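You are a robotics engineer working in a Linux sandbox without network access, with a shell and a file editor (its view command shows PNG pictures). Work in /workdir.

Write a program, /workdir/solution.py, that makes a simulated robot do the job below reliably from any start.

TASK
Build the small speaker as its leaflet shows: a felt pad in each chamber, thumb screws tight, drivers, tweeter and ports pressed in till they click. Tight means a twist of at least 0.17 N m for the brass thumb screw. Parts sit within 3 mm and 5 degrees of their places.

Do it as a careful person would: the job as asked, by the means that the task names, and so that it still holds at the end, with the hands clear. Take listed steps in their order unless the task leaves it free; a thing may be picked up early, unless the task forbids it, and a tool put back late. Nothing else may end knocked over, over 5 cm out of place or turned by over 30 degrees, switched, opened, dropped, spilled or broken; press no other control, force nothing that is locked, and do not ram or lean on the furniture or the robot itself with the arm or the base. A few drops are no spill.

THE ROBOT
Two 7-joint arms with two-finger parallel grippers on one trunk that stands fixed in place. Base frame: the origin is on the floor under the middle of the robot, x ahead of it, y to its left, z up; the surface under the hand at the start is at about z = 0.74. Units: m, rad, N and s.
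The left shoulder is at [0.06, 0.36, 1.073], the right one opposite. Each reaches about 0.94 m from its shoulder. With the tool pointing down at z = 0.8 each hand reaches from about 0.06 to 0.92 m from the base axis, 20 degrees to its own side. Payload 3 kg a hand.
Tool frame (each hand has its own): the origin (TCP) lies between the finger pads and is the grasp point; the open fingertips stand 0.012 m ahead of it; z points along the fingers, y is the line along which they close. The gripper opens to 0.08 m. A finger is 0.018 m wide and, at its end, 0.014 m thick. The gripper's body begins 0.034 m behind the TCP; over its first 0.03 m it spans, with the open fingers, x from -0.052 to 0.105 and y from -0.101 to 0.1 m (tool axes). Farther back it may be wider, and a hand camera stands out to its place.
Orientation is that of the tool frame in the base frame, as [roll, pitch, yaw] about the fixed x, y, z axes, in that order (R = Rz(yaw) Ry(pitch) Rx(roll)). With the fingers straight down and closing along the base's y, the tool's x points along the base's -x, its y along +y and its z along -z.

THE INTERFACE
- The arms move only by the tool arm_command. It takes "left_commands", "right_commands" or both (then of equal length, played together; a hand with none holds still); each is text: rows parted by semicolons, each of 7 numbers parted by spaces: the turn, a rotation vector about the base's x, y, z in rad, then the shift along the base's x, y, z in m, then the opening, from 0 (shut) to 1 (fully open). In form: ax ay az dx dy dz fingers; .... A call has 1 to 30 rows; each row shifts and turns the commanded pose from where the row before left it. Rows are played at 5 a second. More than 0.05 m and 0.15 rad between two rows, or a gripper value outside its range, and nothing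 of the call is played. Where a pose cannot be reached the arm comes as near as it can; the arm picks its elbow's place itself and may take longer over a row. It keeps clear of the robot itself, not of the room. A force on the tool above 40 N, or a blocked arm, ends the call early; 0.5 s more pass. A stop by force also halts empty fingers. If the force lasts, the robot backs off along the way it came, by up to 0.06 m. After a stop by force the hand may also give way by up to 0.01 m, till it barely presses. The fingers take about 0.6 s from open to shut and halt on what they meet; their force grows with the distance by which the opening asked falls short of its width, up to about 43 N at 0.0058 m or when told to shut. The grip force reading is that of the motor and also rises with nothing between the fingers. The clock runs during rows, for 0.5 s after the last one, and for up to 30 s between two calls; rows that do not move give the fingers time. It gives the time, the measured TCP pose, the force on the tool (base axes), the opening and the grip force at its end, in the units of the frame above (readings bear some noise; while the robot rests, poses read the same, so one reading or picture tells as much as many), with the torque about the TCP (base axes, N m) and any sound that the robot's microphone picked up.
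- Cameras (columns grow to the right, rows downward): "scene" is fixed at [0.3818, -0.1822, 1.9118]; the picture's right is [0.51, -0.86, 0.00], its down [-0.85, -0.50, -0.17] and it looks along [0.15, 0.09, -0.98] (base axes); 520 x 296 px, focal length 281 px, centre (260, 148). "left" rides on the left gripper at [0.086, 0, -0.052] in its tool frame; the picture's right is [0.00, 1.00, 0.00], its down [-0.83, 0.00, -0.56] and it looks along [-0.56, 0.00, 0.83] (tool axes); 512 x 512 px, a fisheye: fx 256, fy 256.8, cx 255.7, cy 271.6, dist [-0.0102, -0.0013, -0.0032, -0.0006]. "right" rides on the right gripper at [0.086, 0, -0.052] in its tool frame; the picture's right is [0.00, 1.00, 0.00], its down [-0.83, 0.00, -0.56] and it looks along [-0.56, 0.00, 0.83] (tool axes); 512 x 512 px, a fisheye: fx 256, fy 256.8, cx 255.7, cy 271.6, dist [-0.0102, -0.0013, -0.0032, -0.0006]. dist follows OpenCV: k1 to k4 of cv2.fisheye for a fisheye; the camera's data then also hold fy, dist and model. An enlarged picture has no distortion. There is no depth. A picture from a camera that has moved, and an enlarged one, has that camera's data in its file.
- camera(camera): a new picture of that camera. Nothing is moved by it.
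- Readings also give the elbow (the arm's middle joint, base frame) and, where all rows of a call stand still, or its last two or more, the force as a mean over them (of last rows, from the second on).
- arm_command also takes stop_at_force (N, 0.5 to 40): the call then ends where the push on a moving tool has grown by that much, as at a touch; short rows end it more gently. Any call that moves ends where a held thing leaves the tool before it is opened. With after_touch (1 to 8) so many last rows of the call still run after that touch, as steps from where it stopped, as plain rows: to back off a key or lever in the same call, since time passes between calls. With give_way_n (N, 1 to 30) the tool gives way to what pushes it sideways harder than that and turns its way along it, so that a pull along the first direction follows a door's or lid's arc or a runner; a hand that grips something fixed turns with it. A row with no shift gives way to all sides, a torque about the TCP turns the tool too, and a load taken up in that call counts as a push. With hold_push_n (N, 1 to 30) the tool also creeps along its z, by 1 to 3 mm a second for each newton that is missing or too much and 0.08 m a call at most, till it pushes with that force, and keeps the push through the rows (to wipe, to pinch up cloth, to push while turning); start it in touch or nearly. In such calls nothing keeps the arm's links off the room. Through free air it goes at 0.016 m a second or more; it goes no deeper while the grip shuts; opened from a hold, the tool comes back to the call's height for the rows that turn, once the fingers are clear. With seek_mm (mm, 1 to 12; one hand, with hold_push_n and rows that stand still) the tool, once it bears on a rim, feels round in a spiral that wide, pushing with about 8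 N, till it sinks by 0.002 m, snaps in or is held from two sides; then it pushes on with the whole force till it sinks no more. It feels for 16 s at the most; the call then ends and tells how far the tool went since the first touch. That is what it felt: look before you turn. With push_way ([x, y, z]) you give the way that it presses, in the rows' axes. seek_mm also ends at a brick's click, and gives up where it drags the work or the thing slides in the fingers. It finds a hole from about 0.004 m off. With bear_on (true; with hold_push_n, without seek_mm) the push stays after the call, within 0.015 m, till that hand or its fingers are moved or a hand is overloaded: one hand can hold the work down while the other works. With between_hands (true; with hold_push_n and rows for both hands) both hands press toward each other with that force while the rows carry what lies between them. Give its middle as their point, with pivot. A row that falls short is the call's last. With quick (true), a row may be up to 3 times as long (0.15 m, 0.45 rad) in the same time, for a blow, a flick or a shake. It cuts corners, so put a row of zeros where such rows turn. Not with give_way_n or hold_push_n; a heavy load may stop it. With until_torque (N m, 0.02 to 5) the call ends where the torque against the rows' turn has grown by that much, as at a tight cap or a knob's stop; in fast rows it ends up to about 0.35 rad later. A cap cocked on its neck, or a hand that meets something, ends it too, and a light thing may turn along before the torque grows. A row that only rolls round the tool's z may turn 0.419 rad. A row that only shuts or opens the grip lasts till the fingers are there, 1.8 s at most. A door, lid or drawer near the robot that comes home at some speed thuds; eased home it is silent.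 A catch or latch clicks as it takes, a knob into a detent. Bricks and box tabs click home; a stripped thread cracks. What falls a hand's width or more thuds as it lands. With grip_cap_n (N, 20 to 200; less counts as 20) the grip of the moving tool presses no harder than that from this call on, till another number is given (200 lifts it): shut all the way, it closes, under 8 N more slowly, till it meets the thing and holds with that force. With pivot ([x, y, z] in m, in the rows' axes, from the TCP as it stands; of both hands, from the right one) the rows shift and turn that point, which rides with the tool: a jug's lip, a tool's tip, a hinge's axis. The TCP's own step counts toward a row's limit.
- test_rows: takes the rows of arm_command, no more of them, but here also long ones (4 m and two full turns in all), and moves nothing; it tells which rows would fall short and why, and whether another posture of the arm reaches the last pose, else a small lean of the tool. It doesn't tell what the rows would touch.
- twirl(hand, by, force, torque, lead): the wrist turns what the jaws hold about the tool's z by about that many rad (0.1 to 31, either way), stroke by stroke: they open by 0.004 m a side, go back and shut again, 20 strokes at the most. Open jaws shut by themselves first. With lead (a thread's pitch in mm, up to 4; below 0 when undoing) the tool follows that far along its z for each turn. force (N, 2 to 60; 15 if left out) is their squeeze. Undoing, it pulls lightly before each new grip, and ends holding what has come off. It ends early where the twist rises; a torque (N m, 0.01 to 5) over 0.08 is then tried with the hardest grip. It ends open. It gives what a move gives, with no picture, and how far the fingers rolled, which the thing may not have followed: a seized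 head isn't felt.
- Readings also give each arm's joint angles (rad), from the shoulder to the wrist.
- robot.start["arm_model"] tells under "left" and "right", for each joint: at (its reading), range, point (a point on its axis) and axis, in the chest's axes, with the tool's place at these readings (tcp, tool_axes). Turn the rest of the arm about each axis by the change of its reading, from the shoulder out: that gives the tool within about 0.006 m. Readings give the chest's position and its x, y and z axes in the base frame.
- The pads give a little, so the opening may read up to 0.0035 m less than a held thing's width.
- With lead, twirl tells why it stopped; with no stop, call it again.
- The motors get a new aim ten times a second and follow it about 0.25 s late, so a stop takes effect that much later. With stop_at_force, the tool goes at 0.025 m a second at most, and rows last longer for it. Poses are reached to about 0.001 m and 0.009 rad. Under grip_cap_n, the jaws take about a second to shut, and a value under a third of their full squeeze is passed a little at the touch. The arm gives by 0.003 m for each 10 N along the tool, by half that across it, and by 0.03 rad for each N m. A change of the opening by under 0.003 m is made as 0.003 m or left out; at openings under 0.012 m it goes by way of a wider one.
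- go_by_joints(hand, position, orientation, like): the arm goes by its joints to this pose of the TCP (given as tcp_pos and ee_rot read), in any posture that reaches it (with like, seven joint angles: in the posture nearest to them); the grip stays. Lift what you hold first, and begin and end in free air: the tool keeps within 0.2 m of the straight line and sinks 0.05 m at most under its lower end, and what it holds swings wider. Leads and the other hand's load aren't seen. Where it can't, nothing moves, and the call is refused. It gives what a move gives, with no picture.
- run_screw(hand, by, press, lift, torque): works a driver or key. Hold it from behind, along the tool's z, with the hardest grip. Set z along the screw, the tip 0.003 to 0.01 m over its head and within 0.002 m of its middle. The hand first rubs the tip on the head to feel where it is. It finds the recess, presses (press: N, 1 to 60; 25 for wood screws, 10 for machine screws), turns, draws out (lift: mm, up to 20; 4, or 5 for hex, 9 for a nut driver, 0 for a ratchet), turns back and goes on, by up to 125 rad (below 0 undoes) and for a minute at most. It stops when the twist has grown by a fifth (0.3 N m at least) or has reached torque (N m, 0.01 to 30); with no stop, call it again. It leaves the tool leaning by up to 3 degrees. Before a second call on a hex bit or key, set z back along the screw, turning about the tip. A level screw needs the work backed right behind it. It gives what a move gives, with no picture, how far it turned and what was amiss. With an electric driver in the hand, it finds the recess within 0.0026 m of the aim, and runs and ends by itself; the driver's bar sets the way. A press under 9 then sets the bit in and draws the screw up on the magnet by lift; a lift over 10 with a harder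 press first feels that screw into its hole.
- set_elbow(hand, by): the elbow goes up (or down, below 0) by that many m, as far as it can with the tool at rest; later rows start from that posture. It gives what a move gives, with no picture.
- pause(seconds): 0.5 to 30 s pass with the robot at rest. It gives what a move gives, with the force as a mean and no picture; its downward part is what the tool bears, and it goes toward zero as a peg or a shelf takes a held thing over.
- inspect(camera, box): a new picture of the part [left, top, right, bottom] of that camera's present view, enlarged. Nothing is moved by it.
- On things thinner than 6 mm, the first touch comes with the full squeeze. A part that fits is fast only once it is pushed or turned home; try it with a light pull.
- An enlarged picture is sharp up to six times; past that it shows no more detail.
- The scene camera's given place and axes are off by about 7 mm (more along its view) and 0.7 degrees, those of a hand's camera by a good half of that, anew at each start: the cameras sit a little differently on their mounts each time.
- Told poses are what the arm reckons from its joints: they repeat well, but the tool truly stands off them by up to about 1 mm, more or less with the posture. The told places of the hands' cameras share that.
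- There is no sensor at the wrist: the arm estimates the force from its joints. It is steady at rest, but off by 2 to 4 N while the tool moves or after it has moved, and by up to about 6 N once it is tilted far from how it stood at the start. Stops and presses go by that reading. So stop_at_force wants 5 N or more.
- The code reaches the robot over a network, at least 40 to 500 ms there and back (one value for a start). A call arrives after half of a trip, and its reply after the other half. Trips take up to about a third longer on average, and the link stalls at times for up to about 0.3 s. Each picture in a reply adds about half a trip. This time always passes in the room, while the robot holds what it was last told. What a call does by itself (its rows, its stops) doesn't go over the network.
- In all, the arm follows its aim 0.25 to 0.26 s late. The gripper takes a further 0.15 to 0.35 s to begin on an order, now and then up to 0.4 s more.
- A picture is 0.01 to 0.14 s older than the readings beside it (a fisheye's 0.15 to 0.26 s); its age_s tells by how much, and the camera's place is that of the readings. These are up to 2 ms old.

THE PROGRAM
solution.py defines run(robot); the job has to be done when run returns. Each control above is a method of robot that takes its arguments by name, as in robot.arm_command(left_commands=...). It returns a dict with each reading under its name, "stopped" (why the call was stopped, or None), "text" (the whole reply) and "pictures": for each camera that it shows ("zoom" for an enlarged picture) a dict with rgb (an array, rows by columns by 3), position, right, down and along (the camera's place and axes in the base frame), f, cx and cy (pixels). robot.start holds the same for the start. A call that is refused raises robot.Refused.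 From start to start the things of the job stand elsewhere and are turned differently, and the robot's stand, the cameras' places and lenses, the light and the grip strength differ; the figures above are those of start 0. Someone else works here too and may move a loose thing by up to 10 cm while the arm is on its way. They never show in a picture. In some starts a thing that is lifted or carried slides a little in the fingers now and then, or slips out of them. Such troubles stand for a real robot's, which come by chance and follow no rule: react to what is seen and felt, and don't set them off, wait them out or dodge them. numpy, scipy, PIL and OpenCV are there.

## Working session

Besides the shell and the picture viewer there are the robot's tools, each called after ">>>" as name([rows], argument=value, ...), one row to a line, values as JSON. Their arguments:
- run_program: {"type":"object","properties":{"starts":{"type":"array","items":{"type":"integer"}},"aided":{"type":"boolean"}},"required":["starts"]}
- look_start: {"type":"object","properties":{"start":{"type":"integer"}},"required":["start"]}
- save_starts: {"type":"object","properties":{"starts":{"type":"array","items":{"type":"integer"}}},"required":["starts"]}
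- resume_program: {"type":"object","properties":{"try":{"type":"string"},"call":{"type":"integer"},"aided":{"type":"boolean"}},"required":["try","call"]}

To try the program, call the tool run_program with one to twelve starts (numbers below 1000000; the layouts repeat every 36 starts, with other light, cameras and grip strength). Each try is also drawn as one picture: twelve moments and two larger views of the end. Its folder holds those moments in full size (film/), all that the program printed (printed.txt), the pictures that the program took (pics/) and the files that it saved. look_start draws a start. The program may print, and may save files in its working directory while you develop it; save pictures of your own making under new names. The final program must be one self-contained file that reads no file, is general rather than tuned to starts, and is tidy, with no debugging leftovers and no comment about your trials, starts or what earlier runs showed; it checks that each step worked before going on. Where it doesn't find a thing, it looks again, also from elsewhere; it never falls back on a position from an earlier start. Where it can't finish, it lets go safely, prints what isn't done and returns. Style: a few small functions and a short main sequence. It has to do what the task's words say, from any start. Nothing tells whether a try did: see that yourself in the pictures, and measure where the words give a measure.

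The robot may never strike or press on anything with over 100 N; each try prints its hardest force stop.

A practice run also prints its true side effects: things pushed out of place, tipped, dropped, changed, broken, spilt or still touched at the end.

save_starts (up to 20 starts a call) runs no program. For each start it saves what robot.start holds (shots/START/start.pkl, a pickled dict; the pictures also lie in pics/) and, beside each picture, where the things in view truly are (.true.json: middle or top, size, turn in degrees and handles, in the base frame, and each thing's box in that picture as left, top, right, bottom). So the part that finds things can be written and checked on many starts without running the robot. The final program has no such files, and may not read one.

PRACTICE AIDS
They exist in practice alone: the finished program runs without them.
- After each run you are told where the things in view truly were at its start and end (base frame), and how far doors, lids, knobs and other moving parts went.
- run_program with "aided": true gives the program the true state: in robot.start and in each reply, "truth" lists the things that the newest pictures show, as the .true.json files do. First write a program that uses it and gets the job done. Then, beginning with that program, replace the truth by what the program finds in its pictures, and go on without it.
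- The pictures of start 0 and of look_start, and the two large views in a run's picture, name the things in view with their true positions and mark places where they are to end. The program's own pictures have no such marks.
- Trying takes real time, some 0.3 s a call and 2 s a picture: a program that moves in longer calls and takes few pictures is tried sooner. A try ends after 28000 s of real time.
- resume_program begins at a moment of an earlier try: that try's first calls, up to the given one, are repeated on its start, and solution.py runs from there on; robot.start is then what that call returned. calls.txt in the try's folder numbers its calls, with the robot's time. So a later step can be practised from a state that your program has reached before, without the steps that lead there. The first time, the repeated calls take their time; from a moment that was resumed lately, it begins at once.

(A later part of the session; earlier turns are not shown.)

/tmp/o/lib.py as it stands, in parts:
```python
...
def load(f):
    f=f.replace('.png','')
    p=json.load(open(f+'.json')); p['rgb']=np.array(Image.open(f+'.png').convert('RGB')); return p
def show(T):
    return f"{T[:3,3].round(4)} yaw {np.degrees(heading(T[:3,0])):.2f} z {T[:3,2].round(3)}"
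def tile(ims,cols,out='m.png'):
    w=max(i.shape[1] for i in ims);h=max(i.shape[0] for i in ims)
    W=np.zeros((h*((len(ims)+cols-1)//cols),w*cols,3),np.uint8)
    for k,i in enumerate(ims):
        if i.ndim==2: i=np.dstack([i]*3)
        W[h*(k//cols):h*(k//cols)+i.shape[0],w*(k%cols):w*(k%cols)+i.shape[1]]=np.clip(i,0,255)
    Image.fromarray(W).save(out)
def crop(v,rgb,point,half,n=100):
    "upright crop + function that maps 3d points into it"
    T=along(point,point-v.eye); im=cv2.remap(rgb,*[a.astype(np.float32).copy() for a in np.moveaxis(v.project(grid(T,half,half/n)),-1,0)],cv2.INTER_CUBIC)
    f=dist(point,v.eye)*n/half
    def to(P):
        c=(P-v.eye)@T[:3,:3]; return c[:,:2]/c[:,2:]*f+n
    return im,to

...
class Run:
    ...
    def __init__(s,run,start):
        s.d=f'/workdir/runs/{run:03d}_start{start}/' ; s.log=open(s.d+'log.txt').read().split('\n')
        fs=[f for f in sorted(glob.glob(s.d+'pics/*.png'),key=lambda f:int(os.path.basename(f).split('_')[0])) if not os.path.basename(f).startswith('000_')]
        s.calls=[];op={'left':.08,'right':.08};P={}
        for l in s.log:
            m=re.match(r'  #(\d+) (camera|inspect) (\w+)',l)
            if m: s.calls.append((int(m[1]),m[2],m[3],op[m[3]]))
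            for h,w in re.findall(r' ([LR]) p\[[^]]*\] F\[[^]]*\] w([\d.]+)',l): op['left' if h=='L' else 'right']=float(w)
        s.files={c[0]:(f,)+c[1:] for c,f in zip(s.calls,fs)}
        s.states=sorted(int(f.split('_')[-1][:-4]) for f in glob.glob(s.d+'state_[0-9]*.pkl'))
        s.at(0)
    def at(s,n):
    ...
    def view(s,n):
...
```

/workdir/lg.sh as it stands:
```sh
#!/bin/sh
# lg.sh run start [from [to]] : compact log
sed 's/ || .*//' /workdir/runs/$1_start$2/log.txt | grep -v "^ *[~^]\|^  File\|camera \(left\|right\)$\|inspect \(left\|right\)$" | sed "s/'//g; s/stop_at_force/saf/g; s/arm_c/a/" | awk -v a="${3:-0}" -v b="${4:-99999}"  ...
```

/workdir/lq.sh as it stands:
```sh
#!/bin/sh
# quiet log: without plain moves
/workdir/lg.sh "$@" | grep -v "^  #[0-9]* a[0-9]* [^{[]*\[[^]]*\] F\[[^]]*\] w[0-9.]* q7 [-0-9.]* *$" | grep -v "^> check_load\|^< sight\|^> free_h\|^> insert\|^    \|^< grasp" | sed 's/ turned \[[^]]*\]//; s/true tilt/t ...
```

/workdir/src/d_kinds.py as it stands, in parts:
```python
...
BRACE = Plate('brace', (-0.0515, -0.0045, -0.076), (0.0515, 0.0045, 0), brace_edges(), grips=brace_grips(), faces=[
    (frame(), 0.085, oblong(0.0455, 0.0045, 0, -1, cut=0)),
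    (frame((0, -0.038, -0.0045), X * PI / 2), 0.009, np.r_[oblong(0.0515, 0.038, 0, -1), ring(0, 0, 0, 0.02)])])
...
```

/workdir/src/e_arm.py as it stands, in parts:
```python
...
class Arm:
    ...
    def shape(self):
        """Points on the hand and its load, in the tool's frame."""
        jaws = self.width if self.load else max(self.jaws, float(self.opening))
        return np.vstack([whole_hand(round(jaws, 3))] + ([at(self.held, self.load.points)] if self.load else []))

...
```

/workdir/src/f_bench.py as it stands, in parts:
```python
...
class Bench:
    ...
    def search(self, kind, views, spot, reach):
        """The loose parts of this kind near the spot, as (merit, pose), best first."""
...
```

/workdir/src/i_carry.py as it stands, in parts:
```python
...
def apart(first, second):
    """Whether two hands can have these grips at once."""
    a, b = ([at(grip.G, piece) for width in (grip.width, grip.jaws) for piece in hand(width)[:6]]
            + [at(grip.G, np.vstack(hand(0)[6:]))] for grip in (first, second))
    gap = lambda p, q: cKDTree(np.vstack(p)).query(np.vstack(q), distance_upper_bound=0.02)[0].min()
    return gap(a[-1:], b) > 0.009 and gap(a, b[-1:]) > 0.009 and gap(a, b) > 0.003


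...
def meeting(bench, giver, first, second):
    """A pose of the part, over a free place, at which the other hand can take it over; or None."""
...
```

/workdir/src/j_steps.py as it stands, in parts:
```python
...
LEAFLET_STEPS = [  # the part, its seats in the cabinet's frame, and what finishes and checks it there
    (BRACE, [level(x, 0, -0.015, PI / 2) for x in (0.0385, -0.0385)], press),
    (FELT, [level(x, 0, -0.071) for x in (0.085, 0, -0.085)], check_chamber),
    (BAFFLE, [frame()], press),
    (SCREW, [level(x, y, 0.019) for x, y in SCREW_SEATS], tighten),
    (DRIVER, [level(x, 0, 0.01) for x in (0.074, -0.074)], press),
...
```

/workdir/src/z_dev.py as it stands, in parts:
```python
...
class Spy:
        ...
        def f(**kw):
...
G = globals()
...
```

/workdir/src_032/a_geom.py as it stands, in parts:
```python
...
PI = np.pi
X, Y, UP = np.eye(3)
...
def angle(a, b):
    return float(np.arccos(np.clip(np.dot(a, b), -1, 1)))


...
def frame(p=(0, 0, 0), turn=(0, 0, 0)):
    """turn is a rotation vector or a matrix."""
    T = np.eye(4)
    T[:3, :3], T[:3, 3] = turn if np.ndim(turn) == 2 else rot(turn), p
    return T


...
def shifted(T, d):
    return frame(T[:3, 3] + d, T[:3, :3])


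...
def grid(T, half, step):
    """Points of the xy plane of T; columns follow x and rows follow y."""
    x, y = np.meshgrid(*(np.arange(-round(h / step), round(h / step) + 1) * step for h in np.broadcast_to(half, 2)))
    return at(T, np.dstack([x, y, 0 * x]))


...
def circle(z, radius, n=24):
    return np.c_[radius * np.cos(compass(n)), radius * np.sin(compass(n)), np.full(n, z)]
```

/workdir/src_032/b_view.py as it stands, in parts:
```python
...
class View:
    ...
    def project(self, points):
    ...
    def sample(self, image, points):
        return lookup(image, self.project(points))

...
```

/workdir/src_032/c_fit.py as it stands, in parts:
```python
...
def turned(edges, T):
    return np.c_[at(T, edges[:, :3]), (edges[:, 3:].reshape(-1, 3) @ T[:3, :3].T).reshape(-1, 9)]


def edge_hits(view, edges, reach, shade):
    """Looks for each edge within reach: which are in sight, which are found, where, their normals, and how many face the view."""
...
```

```bash
cd /workdir && W=170 ./lq.sh 034 34 | grep -v "^  #[0-9]* \(camera\|inspect\|go_by\)\|go_by_joints\|find_speaker" | cut -c1-150 | head -120
```

```text
  #1 pause t287.6  {seconds: 0.5} 
  #2 pause t289.1  {seconds: 0.5} 
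> fetch ===== brace (1 to go) after call 2
> survey 
< search 19s brace 0.73 [0.713 0.105 0.779] t90 | 0.46 [0.659 0.378 0.771] t90 | 0.44 [0.738 0.023 0.779] t90 | 0.40 [ 0.752 -0.223  0.77 ] t90 | 0.38
< search 10s brace 0.67 [0.713 0.106 0.779] t90 | 0.41 [0.624 0.041 0.931] t5 | 0.39 [ 0.738 -0.009  0.779] t90 | 0.39 [0.739 0.029 0.779] t90 | 0.37 
< locate 37s [0.7132 0.1057 0.7789] yaw 178.5 tilt 90 
< plan 0s left final False w 0.018 lean 15 cam 178
  fit pick brace merit 0.56 moved [-0.2  0.3 -0.1] 
  #31 a10 t398.1 L p[0.7145,0.0981,0.7899] F[-0.8,0.1,1.4] w0.032 q7 0.215 {saf: 8} 
  #33 a12 t403.2 L p[0.7157,0.0982,0.8197] F[-0.3,-1.0,-0.8] w0.0173 q7 0.222 {saf: 15} 
> lay_down 
  #36 a9 t415.4 L p[0.4595,0.3219,0.767] F[-0.8,-0.7,2.4] w0.0173 q7 -2.885 {saf: 6} 
< search 4s brace 0.61 [0.459 0.39  0.745] t90 | 0.42 [0.569 0.362 0.771] t90 | 0.36 [0.5   0.387 0.744] t90 | 0.34 [0.589 0.457 0.825] t0 | 0.33 [0.5
< locate 6s [0.4593 0.3896 0.7446] yaw 176.1 tilt 90 
< plan 1s right final False w 0.03899999999999999 lean 30 cam 41 meet [0.44  0.    0.918] giver lean 59 cam 39 taker lean 59 cam -168
  fit pick brace merit 0.46 moved [ 0.3 -0.7  0. ] 
  #50 a10 t462.9 R p[0.4796,0.3183,0.7576] F[0.2,0.9,2.7] w0.053 q7 -2.279 {saf: 8} 
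!! grasp: the grip on the brace failed
> fetch ===== brace (1 to go) after call 53
< search 3s brace 0.43 [0.569 0.362 0.771] t90 | 0.41 [0.482 0.312 0.745] t90 | 0.34 [0.515 0.343 0.745] t90 | 0.33 [0.554 0.376 0.825] t0 | 0.32 [0.6
< search 4s brace 0.37 [0.637 0.363 0.772] t90 | 0.29 [0.497 0.339 0.84 ] t31 | 0.27 [0.557 0.356 0.825] t0 | 0.27 [0.596 0.395 0.852] t0 | 0.26 [0.60
< search 10s brace 0.40 [0.731 0.097 0.779] t90 | 0.32 [0.745 0.169 0.779] t90 | 0.30 [ 0.744 -0.109  0.745] t90 | 0.30 [ 0.655 -0.092  0.829] t90 | 0
< search 8s brace 0.38 [ 0.633 -0.139  0.907] t5 | 0.36 [ 0.604 -0.076  0.829] t90 | 0.32 [ 0.68  -0.227  0.769] t90 | 0.29 [ 0.622 -0.192  0.845] t29
< search 11s brace 0.39 [0.742 0.214 0.779] t90 | 0.34 [ 0.554 -0.022  0.924] t0 | 0.33 [ 0.626 -0.06   0.745] t90 | 0.33 [0.741 0.168 0.779] t90 | 0.
> survey 
< search 20s brace 0.56 [0.481 0.312 0.744] t90 | 0.45 [0.658 0.382 0.771] t90 | 0.43 [ 0.736 -0.018  0.779] t90 | 0.43 [ 0.676 -0.224  0.769] t90 | 0
< search 3s brace 0.48 [0.482 0.312 0.747] t91 | 0.37 [0.569 0.349 0.779] t90 | 0.36 [0.515 0.342 0.745] t90 | 0.35 [0.578 0.335 0.825] t0 | 0.27 [0.5
< locate 75s [0.4815 0.312  0.7474] yaw 41.8 tilt 91 
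< plan 1s left final False w 0.0315 lean 2 cam 132
  fit pick brace merit 0.53 moved [-1.2  1.4  0.1] 
  #119 a10 t705.1 L p[0.481,0.3666,0.7574] F[-0.8,-1.9,1.9] w0.0452 q7 -0.649 {saf: 8} 
  #121 a12 t710.4 L p[0.4807,0.3666,0.7872] F[0.7,-1.6,0.3] w0.0306 q7 -0.677 {saf: 15} 
> lay_down 
  #123 a9 t716.2 L p[0.4799,0.3216,0.7643] F[-0.6,-3.3,3.1] w0.0304 q7 -1.445 {saf: 6} 
< search 6s brace 0.55 [0.477 0.267 0.745] t90 | 0.42 [0.589 0.324 0.825] t0 | 0.39 [0.586 0.418 0.771] t90 | 0.38 [0.512 0.294 0.745] t90 | 0.38 [0.5
< locate 9s [0.4767 0.2669 0.7448] yaw 38.2 tilt 90 
< plan 1s left final False w 0.0315 lean 0 cam 128
  fit pick brace merit 0.43 moved [0.4 0.2 0. ] 
  #137 a10 t754.5 L p[0.4822,0.3205,0.7534] F[0.0,-2.0,2.5] w0.0456 q7 -0.66 {saf: 8} 
  #139 a12 t760.2 L p[0.4825,0.3207,0.783] F[-0.2,-0.7,-0.1] w0.0304 q7 -0.684 {saf: 15} 
> lay_down 
  #141 a9 t766.0 L p[0.4805,0.3212,0.765] F[0.4,-2.3,2.0] w0.0304 q7 -1.412 {saf: 6} [stopped in row 9 (left hand): TOUCH]
< search 7s brace 0.62 [0.485 0.265 0.747] t92 | 0.43 [0.589 0.323 0.825] t0 | 0.41 [0.657 0.151 0.844] t90 | 0.39 [0.643 0.377 0.772] t90 | 0.38 [0.6
< locate 9s [0.485  0.2647 0.7468] yaw 43.8 tilt 92 
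< plan 1s left final False w 0.0315 lean 3 cam 134
  fit pick brace merit 0.51 moved [-1.2  0.8  0.1] 
  #155 a10 t803.9 L p[0.4831,0.3181,0.7575] F[0.4,-1.1,1.7] w0.0454 q7 -0.401 {saf: 8} 
  #157 a12 t809.5 L p[0.4826,0.3184,0.7873] F[0.0,-2.7,-0.1] w0.0306 q7 -0.445 {saf: 15} 
> lay_down 
  #159 a9 t816.3 L p[0.4614,0.3206,0.7661] F[-1.7,-2.7,1.3] w0.0304 q7 -2.096 {saf: 6} [stopped in row 9 (left hand): TOUCH]
< search 2s brace 0.56 [0.426 0.354 0.745] t90 | 0.35 [0.386 0.357 0.745] t90 | 0.31 [0.543 0.364 0.825] t0 | 0.27 [0.495 0.351 0.745] t90 | 0.23 [0.4
< locate 4s [0.4265 0.3541 0.7448] yaw 176.9 tilt 90 
< plan 1s left final False w 0.0315 lean 0 cam -93
  fit pick brace merit 0.43 moved [-0.2  0.1  0.1] 
  #173 a10 t851.0 L p[0.4597,0.3158,0.7538] F[0.2,-2.4,1.6] w0.0456 q7 1.721 {saf: 8} 
  #175 a12 t856.8 L p[0.4594,0.3159,0.7836] F[-0.4,-1.5,0.2] w0.0189 q7 1.7 {saf: 15} [stopped in row 12 (left hand): the held thing left the tool]
  #176 pause t858.9  {seconds: 1} 
!! fetch: the brace slipped out
> fetch ===== brace (1 to go) after call 177
< search 2s brace 0.42 [0.43  0.354 0.745] t90 | 0.32 [0.546 0.365 0.825] t0 | 0.32 [0.5   0.348 0.745] t90 | 0.29 [0.427 0.321 0.745] t90 | 0.24 [0.4
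< search 3s brace 0.37 [0.634 0.376 0.772] t90 | 0.30 [0.605 0.405 0.745] t90 | 0.27 [0.557 0.357 0.825] t0 | 0.25 [0.596 0.396 0.851] t0 | 0.24 [0.60
< search 8s brace 0.44 [0.731 0.095 0.779] t90 | 0.37 [0.657 0.008 0.829] t90 | 0.35 [0.746 0.212 0.779] t90 | 0.33 [ 0.623 -0.047  0.924] t0 | 0.32 [
< search 5s brace 0.39 [ 0.632 -0.138  0.903] t7 | 0.31 [ 0.679 -0.227  0.769] t90 | 0.30 [ 0.655 -0.086  0.829] t90 | 0.26 [ 0.744 -0.223  0.85 ] t0 
< search 6s brace 0.50 [0.647 0.085 0.903] t4 | 0.47 [0.659 0.107 0.829] t90 | 0.39 [0.638 0.063 0.776] t79 | 0.37 [0.627 0.257 0.816] t20 | 0.36 [ 0.
> survey 
< search 20s brace 0.66 [0.43  0.353 0.745] t90 | 0.51 [0.507 0.574 0.825] t0 | 0.47 [0.655 0.384 0.771] t90 | 0.42 [0.746 0.223 0.779] t90 | 0.41 [0.
< search 3s brace 0.47 [0.43  0.354 0.745] t90 | 0.29 [0.427 0.321 0.745] t90 | 0.28 [0.502 0.345 0.745] t90 | 0.24 [0.535 0.346 0.825] t0 | 0.20 [0.4
< search 2s brace 0.31 [0.383 0.58  0.825] t0 | 0.26 [0.566 0.568 0.745] t90 | 0.21 [0.391 0.537 0.825] t0 | 0.20 [0.567 0.599 0.825] t0 | -0.72 [0.59
< search 4s brace 0.37 [0.633 0.376 0.772] t90 | 0.27 [0.597 0.379 0.852] t0 | 0.27 [0.621 0.376 0.772] t90 | 0.25 [0.643 0.392 0.825] t0 | 0.21 [0.60
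< search 8s brace 0.58 [0.646 0.128 0.925] t0 | 0.52 [0.657 0.112 0.845] t90 | 0.44 [0.647 0.264 0.837] t18 | 0.35 [0.587 0.166 0.891] t8 | 0.34 [0.63
< locate 78s [0.6455 0.1277 0.925 ] yaw -91.1 tilt 0 
< plan 1s left final True w 0.009 lean 0 cam 89
  fit pick brace merit 0.34 moved [-0.7  2.5 -0. ] 
!! fetch: the brace is no longer there
> fetch ===== brace (1 to go) after call 256
< search 12s brace 0.44 [ 0.737 -0.009  0.779] t90 | 0.44 [0.783 0.064 0.779] t90 | 0.43 [ 0.654 -0.099  0.83 ] t90 | 0.41 [0.631 0.055 0.744] t90 | 0
< search 6s brace 0.43 [0.631 0.056 0.744] t90 | 0.36 [ 0.626 -0.064  0.745] t90 | 0.34 [ 0.629 -0.023  0.745] t90 | 0.34 [ 0.595 -0.063  0.825] t0 | 
> survey 
< search 19s brace 0.63 [0.43  0.353 0.745] t90 | 0.47 [ 0.676 -0.223  0.769] t90 | 0.46 [0.658 0.378 0.771] t90 | 0.44 [0.541 0.577 0.825] t0 | 0.43 
< search 3s brace 0.45 [0.43  0.354 0.745] t90 | 0.33 [0.546 0.363 0.822] t10 | 0.28 [0.427 0.321 0.745] t90 | 0.24 [0.503 0.343 0.744] t90 | 0.22 [0.
< search 6s brace 0.36 [ 0.604 -0.077  0.83 ] t90 | 0.36 [ 0.655 -0.081  0.83 ] t90 | 0.31 [ 0.745 -0.222  0.85 ] t0 | 0.30 [ 0.641 -0.137  0.925] t0 
< search 4s brace 0.37 [0.634 0.376 0.772] t90 | 0.25 [0.595 0.395 0.852] t0 | 0.25 [0.556 0.355 0.83 ] t12 | 0.23 [0.643 0.39  0.825] t0 | 0.23 [0.60
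< search 2s brace 0.36 [0.595 0.446 0.825] t0 | 0.28 [0.569 0.573 0.744] t90 | 0.21 [0.576 0.6   0.825] t0 | 0.16 [0.538 0.597 0.825] t0 | -0.70 [0.65
< search 7s brace 0.49 [0.592 0.165 0.89 ] t6 | 0.46 [0.659 0.111 0.83 ] t90 | 0.42 [0.623 0.306 0.825] t0 | 0.42 [0.647 0.119 0.91 ] t0 | 0.38 [0.581
< locate 81s [0.5922 0.1654 0.8903] yaw 178.8 tilt 6 
< plan 1s left final True w 0.009 lean 6 cam 179
  fit pick brace merit 0.38 moved [35.  -4.4 -0. ] 
!! fetch: the brace is no longer there
> fetch ===== brace (1 to go) after call 325
< search 12s brace 0.45 [0.606 0.365 0.772] t90 | 0.44 [0.632 0.353 0.852] t0 | 0.43 [ 0.736 -0.004  0.779] t90 | 0.42 [0.73  0.102 0.779] t90 | 0.39 
> survey 
< search 19s brace 0.65 [0.429 0.353 0.745] t90 | 0.48 [0.504 0.573 0.825] t0 | 0.45 [0.658 0.377 0.771] t90 | 0.45 [ 0.676 -0.223  0.77 ] t90 | 0.45 
< search 2s brace 0.48 [0.43  0.354 0.745] t90 | 0.34 [0.546 0.364 0.821] t9 | 0.30 [0.428 0.321 0.745] t90 | 0.28 [0.501 0.347 0.745] t90 | 0.23 [0.4
< locate 47s [0.4305 0.3539 0.7445] yaw 175.2 tilt 90 
< plan 1s right final False w 0.03899999999999999 lean 15 cam 40 meet [0.42  0.04  0.912] giver lean 54 cam 46 taker lean 54 cam -173
  fit pick brace merit 0.10 moved [5.4 1.9 0. ] 
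!! fetch: the brace is no longer there
> fetch ===== brace (1 to go) after call 367
< search 2s brace 0.54 [0.377 0.398 0.745] t90 | 0.39 [0.547 0.364 0.825] t0 | 0.32 [0.32  0.329 0.825] t0 | 0.25 [0.415 0.299 0.745] t90 | 0.24 [0.42
< search 2s brace 0.29 [0.57  0.442 0.825] t0 | 0.27 [0.412 0.461 0.745] t90 | 0.21 [0.553 0.599 0.825] t0 | -0.68 [0.648 0.569 0.744] t90 | -0.72 [0.
< search 5s brace 0.38 [0.634 0.376 0.772] t90 | 0.26 [0.599 0.379 0.852] t0 | 0.25 [0.624 0.431 0.771] t90 | 0.24 [0.557 0.355 0.825] t0 | 0.23 [0.54
< search 5s brace 0.36 [ 0.655 -0.102  0.83 ] t90 | 0.34 [ 0.632 -0.139  0.904] t4 | 0.32 [ 0.68  -0.227  0.769] t90 | 0.27 [ 0.622 -0.192  0.841] t31
< search 2s brace 0.34 [0.596 0.446 0.825] t0 | 0.27 [0.567 0.571 0.744] t90 | 0.26 [0.562 0.599 0.825] t0 | 0.16 [0.597 0.6   0.825] t0 | -0.72 [0.65
> survey 
< search 19s brace 0.77 [0.376 0.398 0.745] t90 | 0.44 [0.657 0.378 0.771] t90 | 0.44 [ 0.676 -0.223  0.77 ] t90 | 0.43 [0.523 0.107 0.83 ] t90 | 0.42
< search 1s brace 0.63 [0.377 0.398 0.745] t90 | 0.35 [0.417 0.393 0.745] t90 | 0.30 [0.295 0.257 0.744] t90 | 0.29 [0.251 0.261 0.825] t0 | 0.29 [0.2
< locate 51s [0.3768 0.3982 0.7447] yaw 172.0 tilt 90 
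< plan 1s left final False w 0.0315 lean 15 cam 82 meet [ 0.42  -0.18   0.868] giver lean 51 cam -133 taker lean 51 cam -175
  fit pick brace merit 0.48 moved [-0.  -0.1  0. ] 
  #432 a10 t1734.6 L p[0.406,0.3537,0.7555] F[0.3,-3.2,0.2] w0.0461 q7 -0.995 {saf: 8} 
  #434 a12 t1739.8 L p[0.4058,0.3536,0.7848] F[1.0,-2.1,-0.5] w0.0304 q7 -0.997 {saf: 15} 
> hand_over 
< in_hand 1s merit 0.73 moved [ 0.4  0.9 -4.6] turned 1
< check_load 1s True held [ 0.0371 -0.035   0.0166] z [ 0.969 -0.001  0.245] 
  #441 a8 t1765.2 R p[0.4186,-0.1742,0.8655] F[-0.5,1.9,2.2] w0.0287 q7 -1.171 {saf: 8} 
< in_hand 0s merit 0.62 moved [ 4.9 -1.8  2.7] turned 2
< check_load 0s True held [ 0.0064  0.0003 -0.0025] z [ 0.528 -0.005 -0.849] 
  #452 a30 t1790.4 R p[0.5903,-0.0342,0.8948] F[-2.2,0.7,0.3] w0.0087 q7 0.461 {saf: 8} [stopped in row 9 (right hand): TOUCH]
  #453 a8 t1793.0 R p[0.5895,-0.0341,0.8939] F[-6.8,-0.1,7.4] w0.0087 q7 0.461 {hold_push_n: 8,push_way: [0,0,-1]} 
```

```bash
cd /workdir && grep -A3 "^  #50 " runs/034_start34/log.txt | cut -c1-130; cat > t112.py <<'EOF'
from lib import *
R=Run(32,34); b=R.at(81); b.leads[BRACE]=[]
finals=[g for g in BRACE.grips if g.final]; seats=LEAFLET_STEPS[0][1][1:]
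for g in [g for g in BRACE.grips if not g.final][:48]:
    secs=[s for s in sorted(finals,key=lambda g:g.G[2,2]) if angle(s.G[:3,2],g.G[:3,2])>1.2 and apart(g,s)]
    if secs:
        print(g.G[:3,3].round(3),'z',g.G[:3,2].round(2),'cam',g.G[:3,0].round(1),'w',round(g.width,3),len(secs),[''.join('m' if meeting(b,a,g,s) is not None else '-' for s in secs[:4]) for a in b.arms],flush=True)
EOF
time python t112.py
```

```text
  #50 arm_c10 t462.9 R p[0.4796,0.3183,0.7576] F[0.2,0.9,2.7] w0.053 q7 -2.279 {'stop_at_force': 8}  || [0.974, 1.093, 0.021, 1.34
  #51 arm_c2 t464.8 R p[0.4795,0.3196,0.7626] F[-0.2,1.0,8.0] w0.0148 q7 -2.283   || [0.97, 1.084, 0.026, 1.34, -0.656, 0.251, -2.
  #52 arm_c2 t467.0 R p[0.4796,0.3195,0.7627] F[0.4,1.9,1.1] w0.0529 q7 -2.283   || [0.97, 1.084, 0.026, 1.342, -0.658, 0.251, -2.
!! grasp: the grip on the brace failed
[ 0.036 -0.009 -0.04 ] z [0.   0.97 0.26] cam [ 0.  -0.3  1. ] w 0.032 1 ['m', 'm']
[ 0.036 -0.008 -0.042] z [0.   0.87 0.5 ] cam [ 0.  -0.5  0.9] w 0.032 1 ['m', 'm']
[-0.036 -0.009 -0.04 ] z [0.   0.97 0.26] cam [ 0.  -0.3  1. ] w 0.032 1 ['m', 'm']
[-0.036 -0.008 -0.042] z [0.   0.87 0.5 ] cam [ 0.  -0.5  0.9] w 0.032 1 ['m', 'm']
[-0.026 -0.009 -0.068] z [-0.18  0.97  0.18] cam [-0.7 -0.3  0.7] w 0.039 7 ['mmmm', 'mmmm']
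[-0.025 -0.008 -0.069] z [-0.35  0.87  0.35] cam [-0.6 -0.5  0.6] w 0.039 12 ['mmmm', 'mmmm']
[ 0.026 -0.009 -0.068] z [0.18 0.97 0.18] cam [ 0.7 -0.3  0.7] w 0.039 7 ['mmmm', 'mmmm']
[ 0.025 -0.008 -0.069] z [0.35 0.87 0.35] cam [ 0.6 -0.5  0.6] w 0.039 12 ['mmmm', 'mmmm']
real	0m55.590s
user	0m55.491s
sys	0m0.124s
```

```bash
cd /workdir && grep -n "camera\|< search" runs/034_start34/log.txt | grep -B3 "0.42 \[0.43  0.354\|0.43 \[0.569 0.362\|0.67 \[0.713" | cut -c1-60 | head -14; ls runs/034_start34 | head -30 | tr '\n' ' '; ls runs/034_start34/pics | head -5
```

```text
27:  #23 camera left
29:  #25 camera left
31:  #27 camera left
32:< search 10s brace 0.67 [0.713 0.106 0.779] t90 | 0.41 [0
--
74:  #57 camera left
76:  #59 camera left
78:  #61 camera left
79:< search 3s brace 0.43 [0.569 0.362 0.771] t90 | 0.41 [0.
--
233:  #179 camera left
235:  #181 camera left
237:  #183 camera left
238:< search 2s brace 0.42 [0.43  0.354 0.745] t90 | 0.32 [0
calls.txt film film.png log.txt pics printed.txt solution.py state_177.pkl state_2.pkl state_256.pkl state_325.pkl state_367.pkl state_53.pkl truths.pkl 113_left.json
113_left.png
116_left.json
116_left.png
118_left.json
```

```bash
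cd /workdir && cat > t113.py <<'EOF'
from lib import *
R=Run(34,34); fs=[f for f in sorted(glob.glob(R.d+'pics/*.png'),key=lambda f:int(os.path.basename(f).split('_')[0])) if int(os.path.basename(f).split('_')[0])>0]
print(len(fs),len(R.calls),os.path.basename(fs[0]),R.calls[0])
ims=[]; S=[]
for ns,spot,z in (((23,25,27),(0.715,0.066),0.774),((57,59,61),(0.50,0.29),0.74),((179,181,183),(0.43,0.316),0.74)):
    b=R.at(ns[0]); views=[R.view(n) for n in ns]; m,T=[f for f in b.search(BRACE,views,np.r_[spot,z],0.1) if abs(f[1][2,3]-z-0.0045)<0.005][0]; print(round(m,2),show(T)); S.append((ns,T))
    for v in views:
        E=turned(BRACE.edges,T); seen,ok,uv,nr,nf=edge_hits(v,E,0.0015,'light'); ok=ok&(np.abs(((v.project(E[:,:3])-uv)*nr).sum(1))<1)
        im,to=crop(v,v.rgb,at(T,BRACE.middle),0.075,190)
        for p,o in zip(to(E[seen,:3]),ok[seen]): cv2.circle(im,tuple(p.round().astype(int).tolist()),1,(0,255,0) if o else (255,0,0),-1)
        ims.append(im)
tile(ims,3); pickle.dump(S,open('flat.pkl','wb'))
EOF
python t113.py
```

```text
Traceback (most recent call last):
  File "/workdir/t113.py", line 2, in <module>
    R=Run(34,34); fs=[f for f in sorted(glob.glob(R.d+'pics/*.png'),key=lambda f:int(os.path.basename(f).split('_')[0])) if int(os.path.basename(f).split('_')[0])>0]
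  File "/workdir/lib.py", line 38, in __init__
    s.at(0)
    ~~~~^^^
  File "/workdir/lib.py", line 43, in at
    s.bench=b=Bench([Arm(R,'left'),Arm(R,'right')])
                     ~~~^^^^^^^^^^
  File "/workdir/src/e_arm.py", line 112, in __init__
    self.lens = View(robot.start['pictures'][side], self.camera)
                     ~~~~~~~~~~~~~~~~~~~~~~~^^^^^^
KeyError: 'left'
```

View /workdir/m.png

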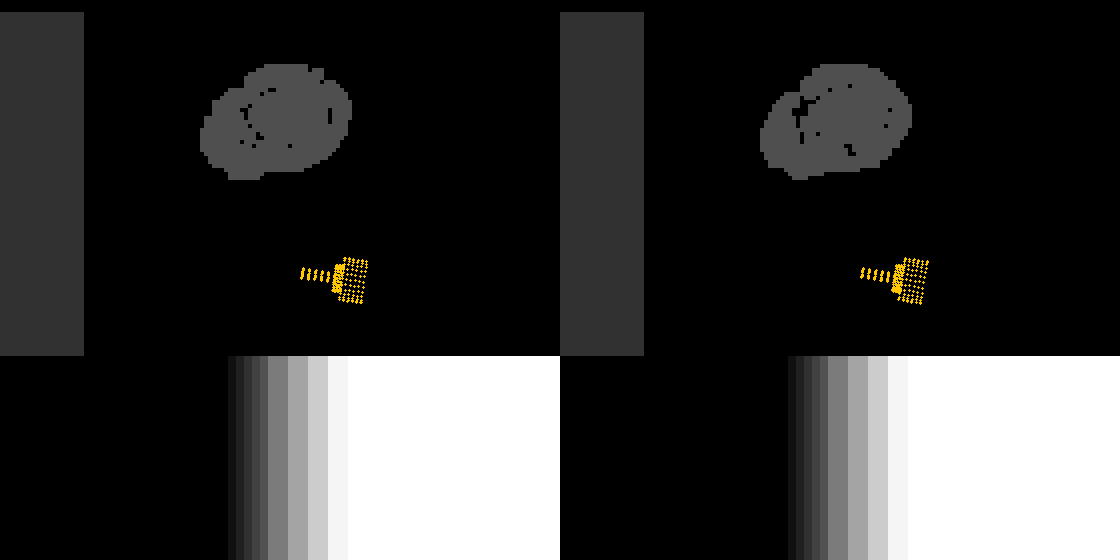

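```bash
cd /workdir && python - <<'EOF'
import pickle,glob
st0=pickle.load(open('runs/032_start34/state_81.pkl','rb'))['start']
for f in glob.glob('runs/034_start34/state_*.pkl'):
    s=pickle.load(open(f,'rb')); s['start']=st0; pickle.dump(s,open(f,'wb'))
EOF
python t113.py
```

```text
168 168 113_left.png (5, 'camera', 'left', 0.0)
0.67 [0.7132 0.1057 0.7789] yaw 178.49 z [0.026 1.    0.001]
0.37 [0.5103 0.3382 0.7446] yaw 42.25 z [ 0.672 -0.74   0.   ]
0.31 [0.3652 0.2733 0.7444] yaw -176.68 z [-0.058  0.998 -0.   ]
```

View /workdir/m.png

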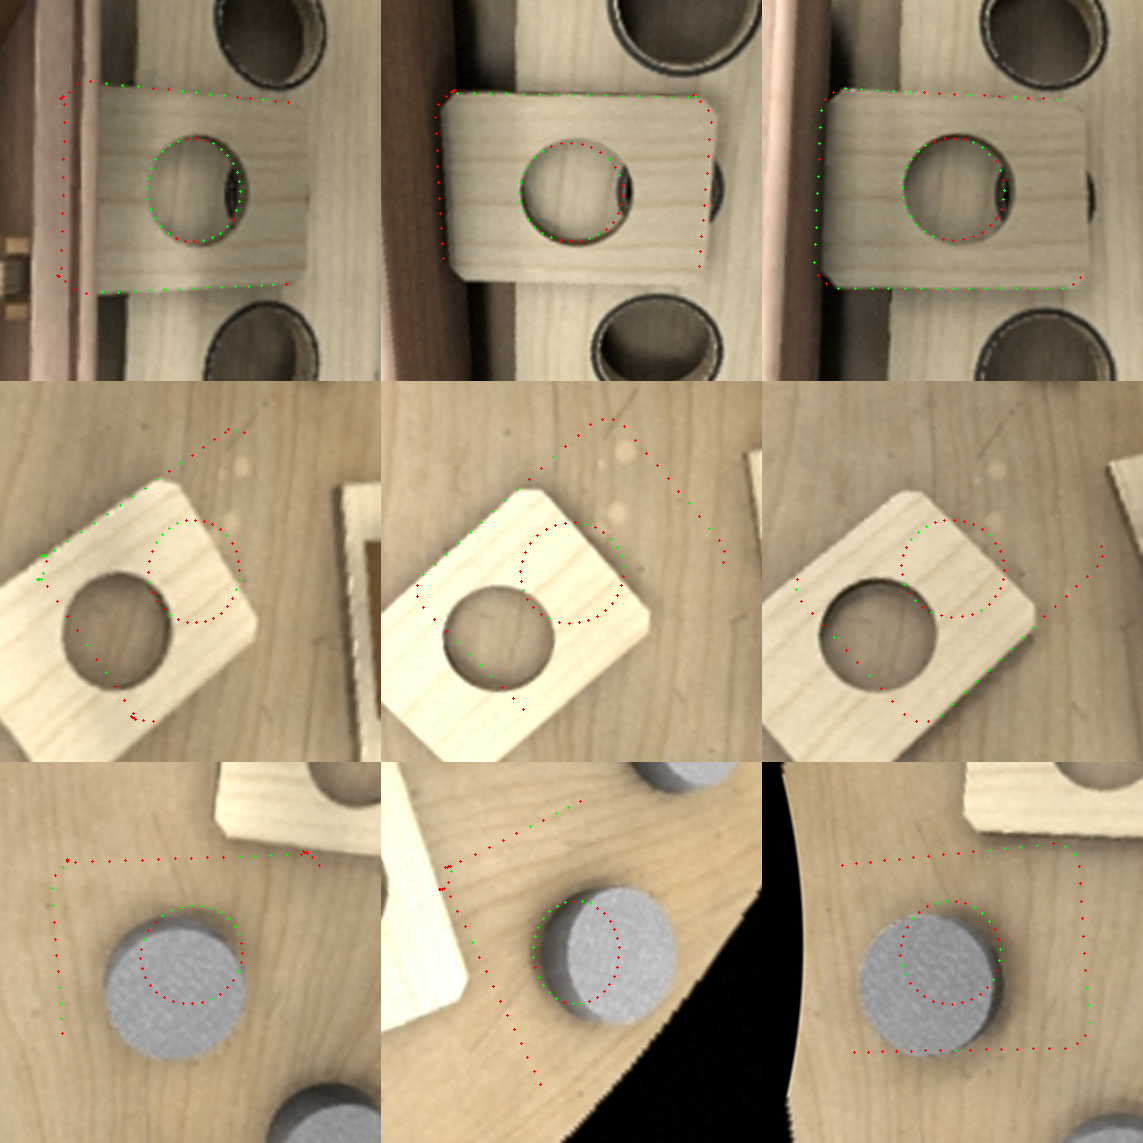

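```bash
cd /workdir && sed -i 's/b=R.at(ns\[0\]); views/b=R.at(ns[0]); b.leads[BRACE]=[]; views/' t113.py && cat >> t113.py <<'EOF'
ims=[]
for ns,T in S[1:]:
    for n in ns:
        v=R.view(n); F=T@frame(-UP*0.038,X*PI/2); F=F if F[2,2]>0 else T@frame(-UP*0.038,-X*PI/2); F=shifted(F,UP*0.0045)
        g=v.sample(v.shade['light'],grid(F,0.06,0.0002)); c=g.shape[0]//2
        def edges(p):
            d=np.gradient(cv2.GaussianBlur(p[None],(0,0),2)[0]); out=[]
            for lo,hi,s in ((-60,-30,1),(-28,-14,-1),(14,28,1),(30,60,-1)):
                a,b=c+lo*5,c+hi*5; out.append((a+np.argmax(s*d[a:b])-c)/5)
            return out
        print(n,'along',edges(g[c-5:c+5].mean(0)),'across',edges(g[:,c-5:c+5].mean(1)))
EOF
python t113.py
```

```text
168 168 113_left.png (5, 'camera', 'left', 0.0)
0.67 [0.7132 0.1057 0.7789] yaw 178.49 z [0.026 1.    0.001]
0.37 [0.5103 0.3382 0.7446] yaw 42.25 z [ 0.672 -0.74   0.   ]
0.48 [0.4304 0.3537 0.7446] yaw 175.14 z [ 0.085  0.996 -0.002]
57 along [np.float64(-54.4), np.float64(-20.4), np.float64(16.6), np.float64(49.8)] across [np.float64(-37.8), np.float64(-15.2), np.float64(23.0), np.float64(38.2)]
59 along [np.float64(-53.8), np.float64(-21.8), np.float64(18.4), np.float64(46.4)] across [np.float64(-38.4), np.float64(-14.8), np.float64(22.4), np.float64(37.8)]
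61 along [np.float64(-56.6), np.float64(-19.6), np.float64(21.0), np.float64(56.4)] across [np.float64(-38.2), np.float64(-15.0), np.float64(22.8), np.float64(37.8)]
179 along [np.float64(-51.0), np.float64(-21.6), np.float64(21.8), np.float64(51.8)] across [np.float64(-37.6), np.float64(-21.6), np.float64(22.2), np.float64(38.8)]
181 along [np.float64(-51.6), np.float64(-21.6), np.float64(21.4), np.float64(51.4)] across [np.float64(-38.4), np.float64(-21.6), np.float64(22.0), np.float64(38.2)]
183 along [np.float64(-51.4), np.float64(-22.0), np.float64(21.8), np.float64(51.6)] across [np.float64(-38.2), np.float64(-21.8), np.float64(21.8), np.float64(37.6)]
```

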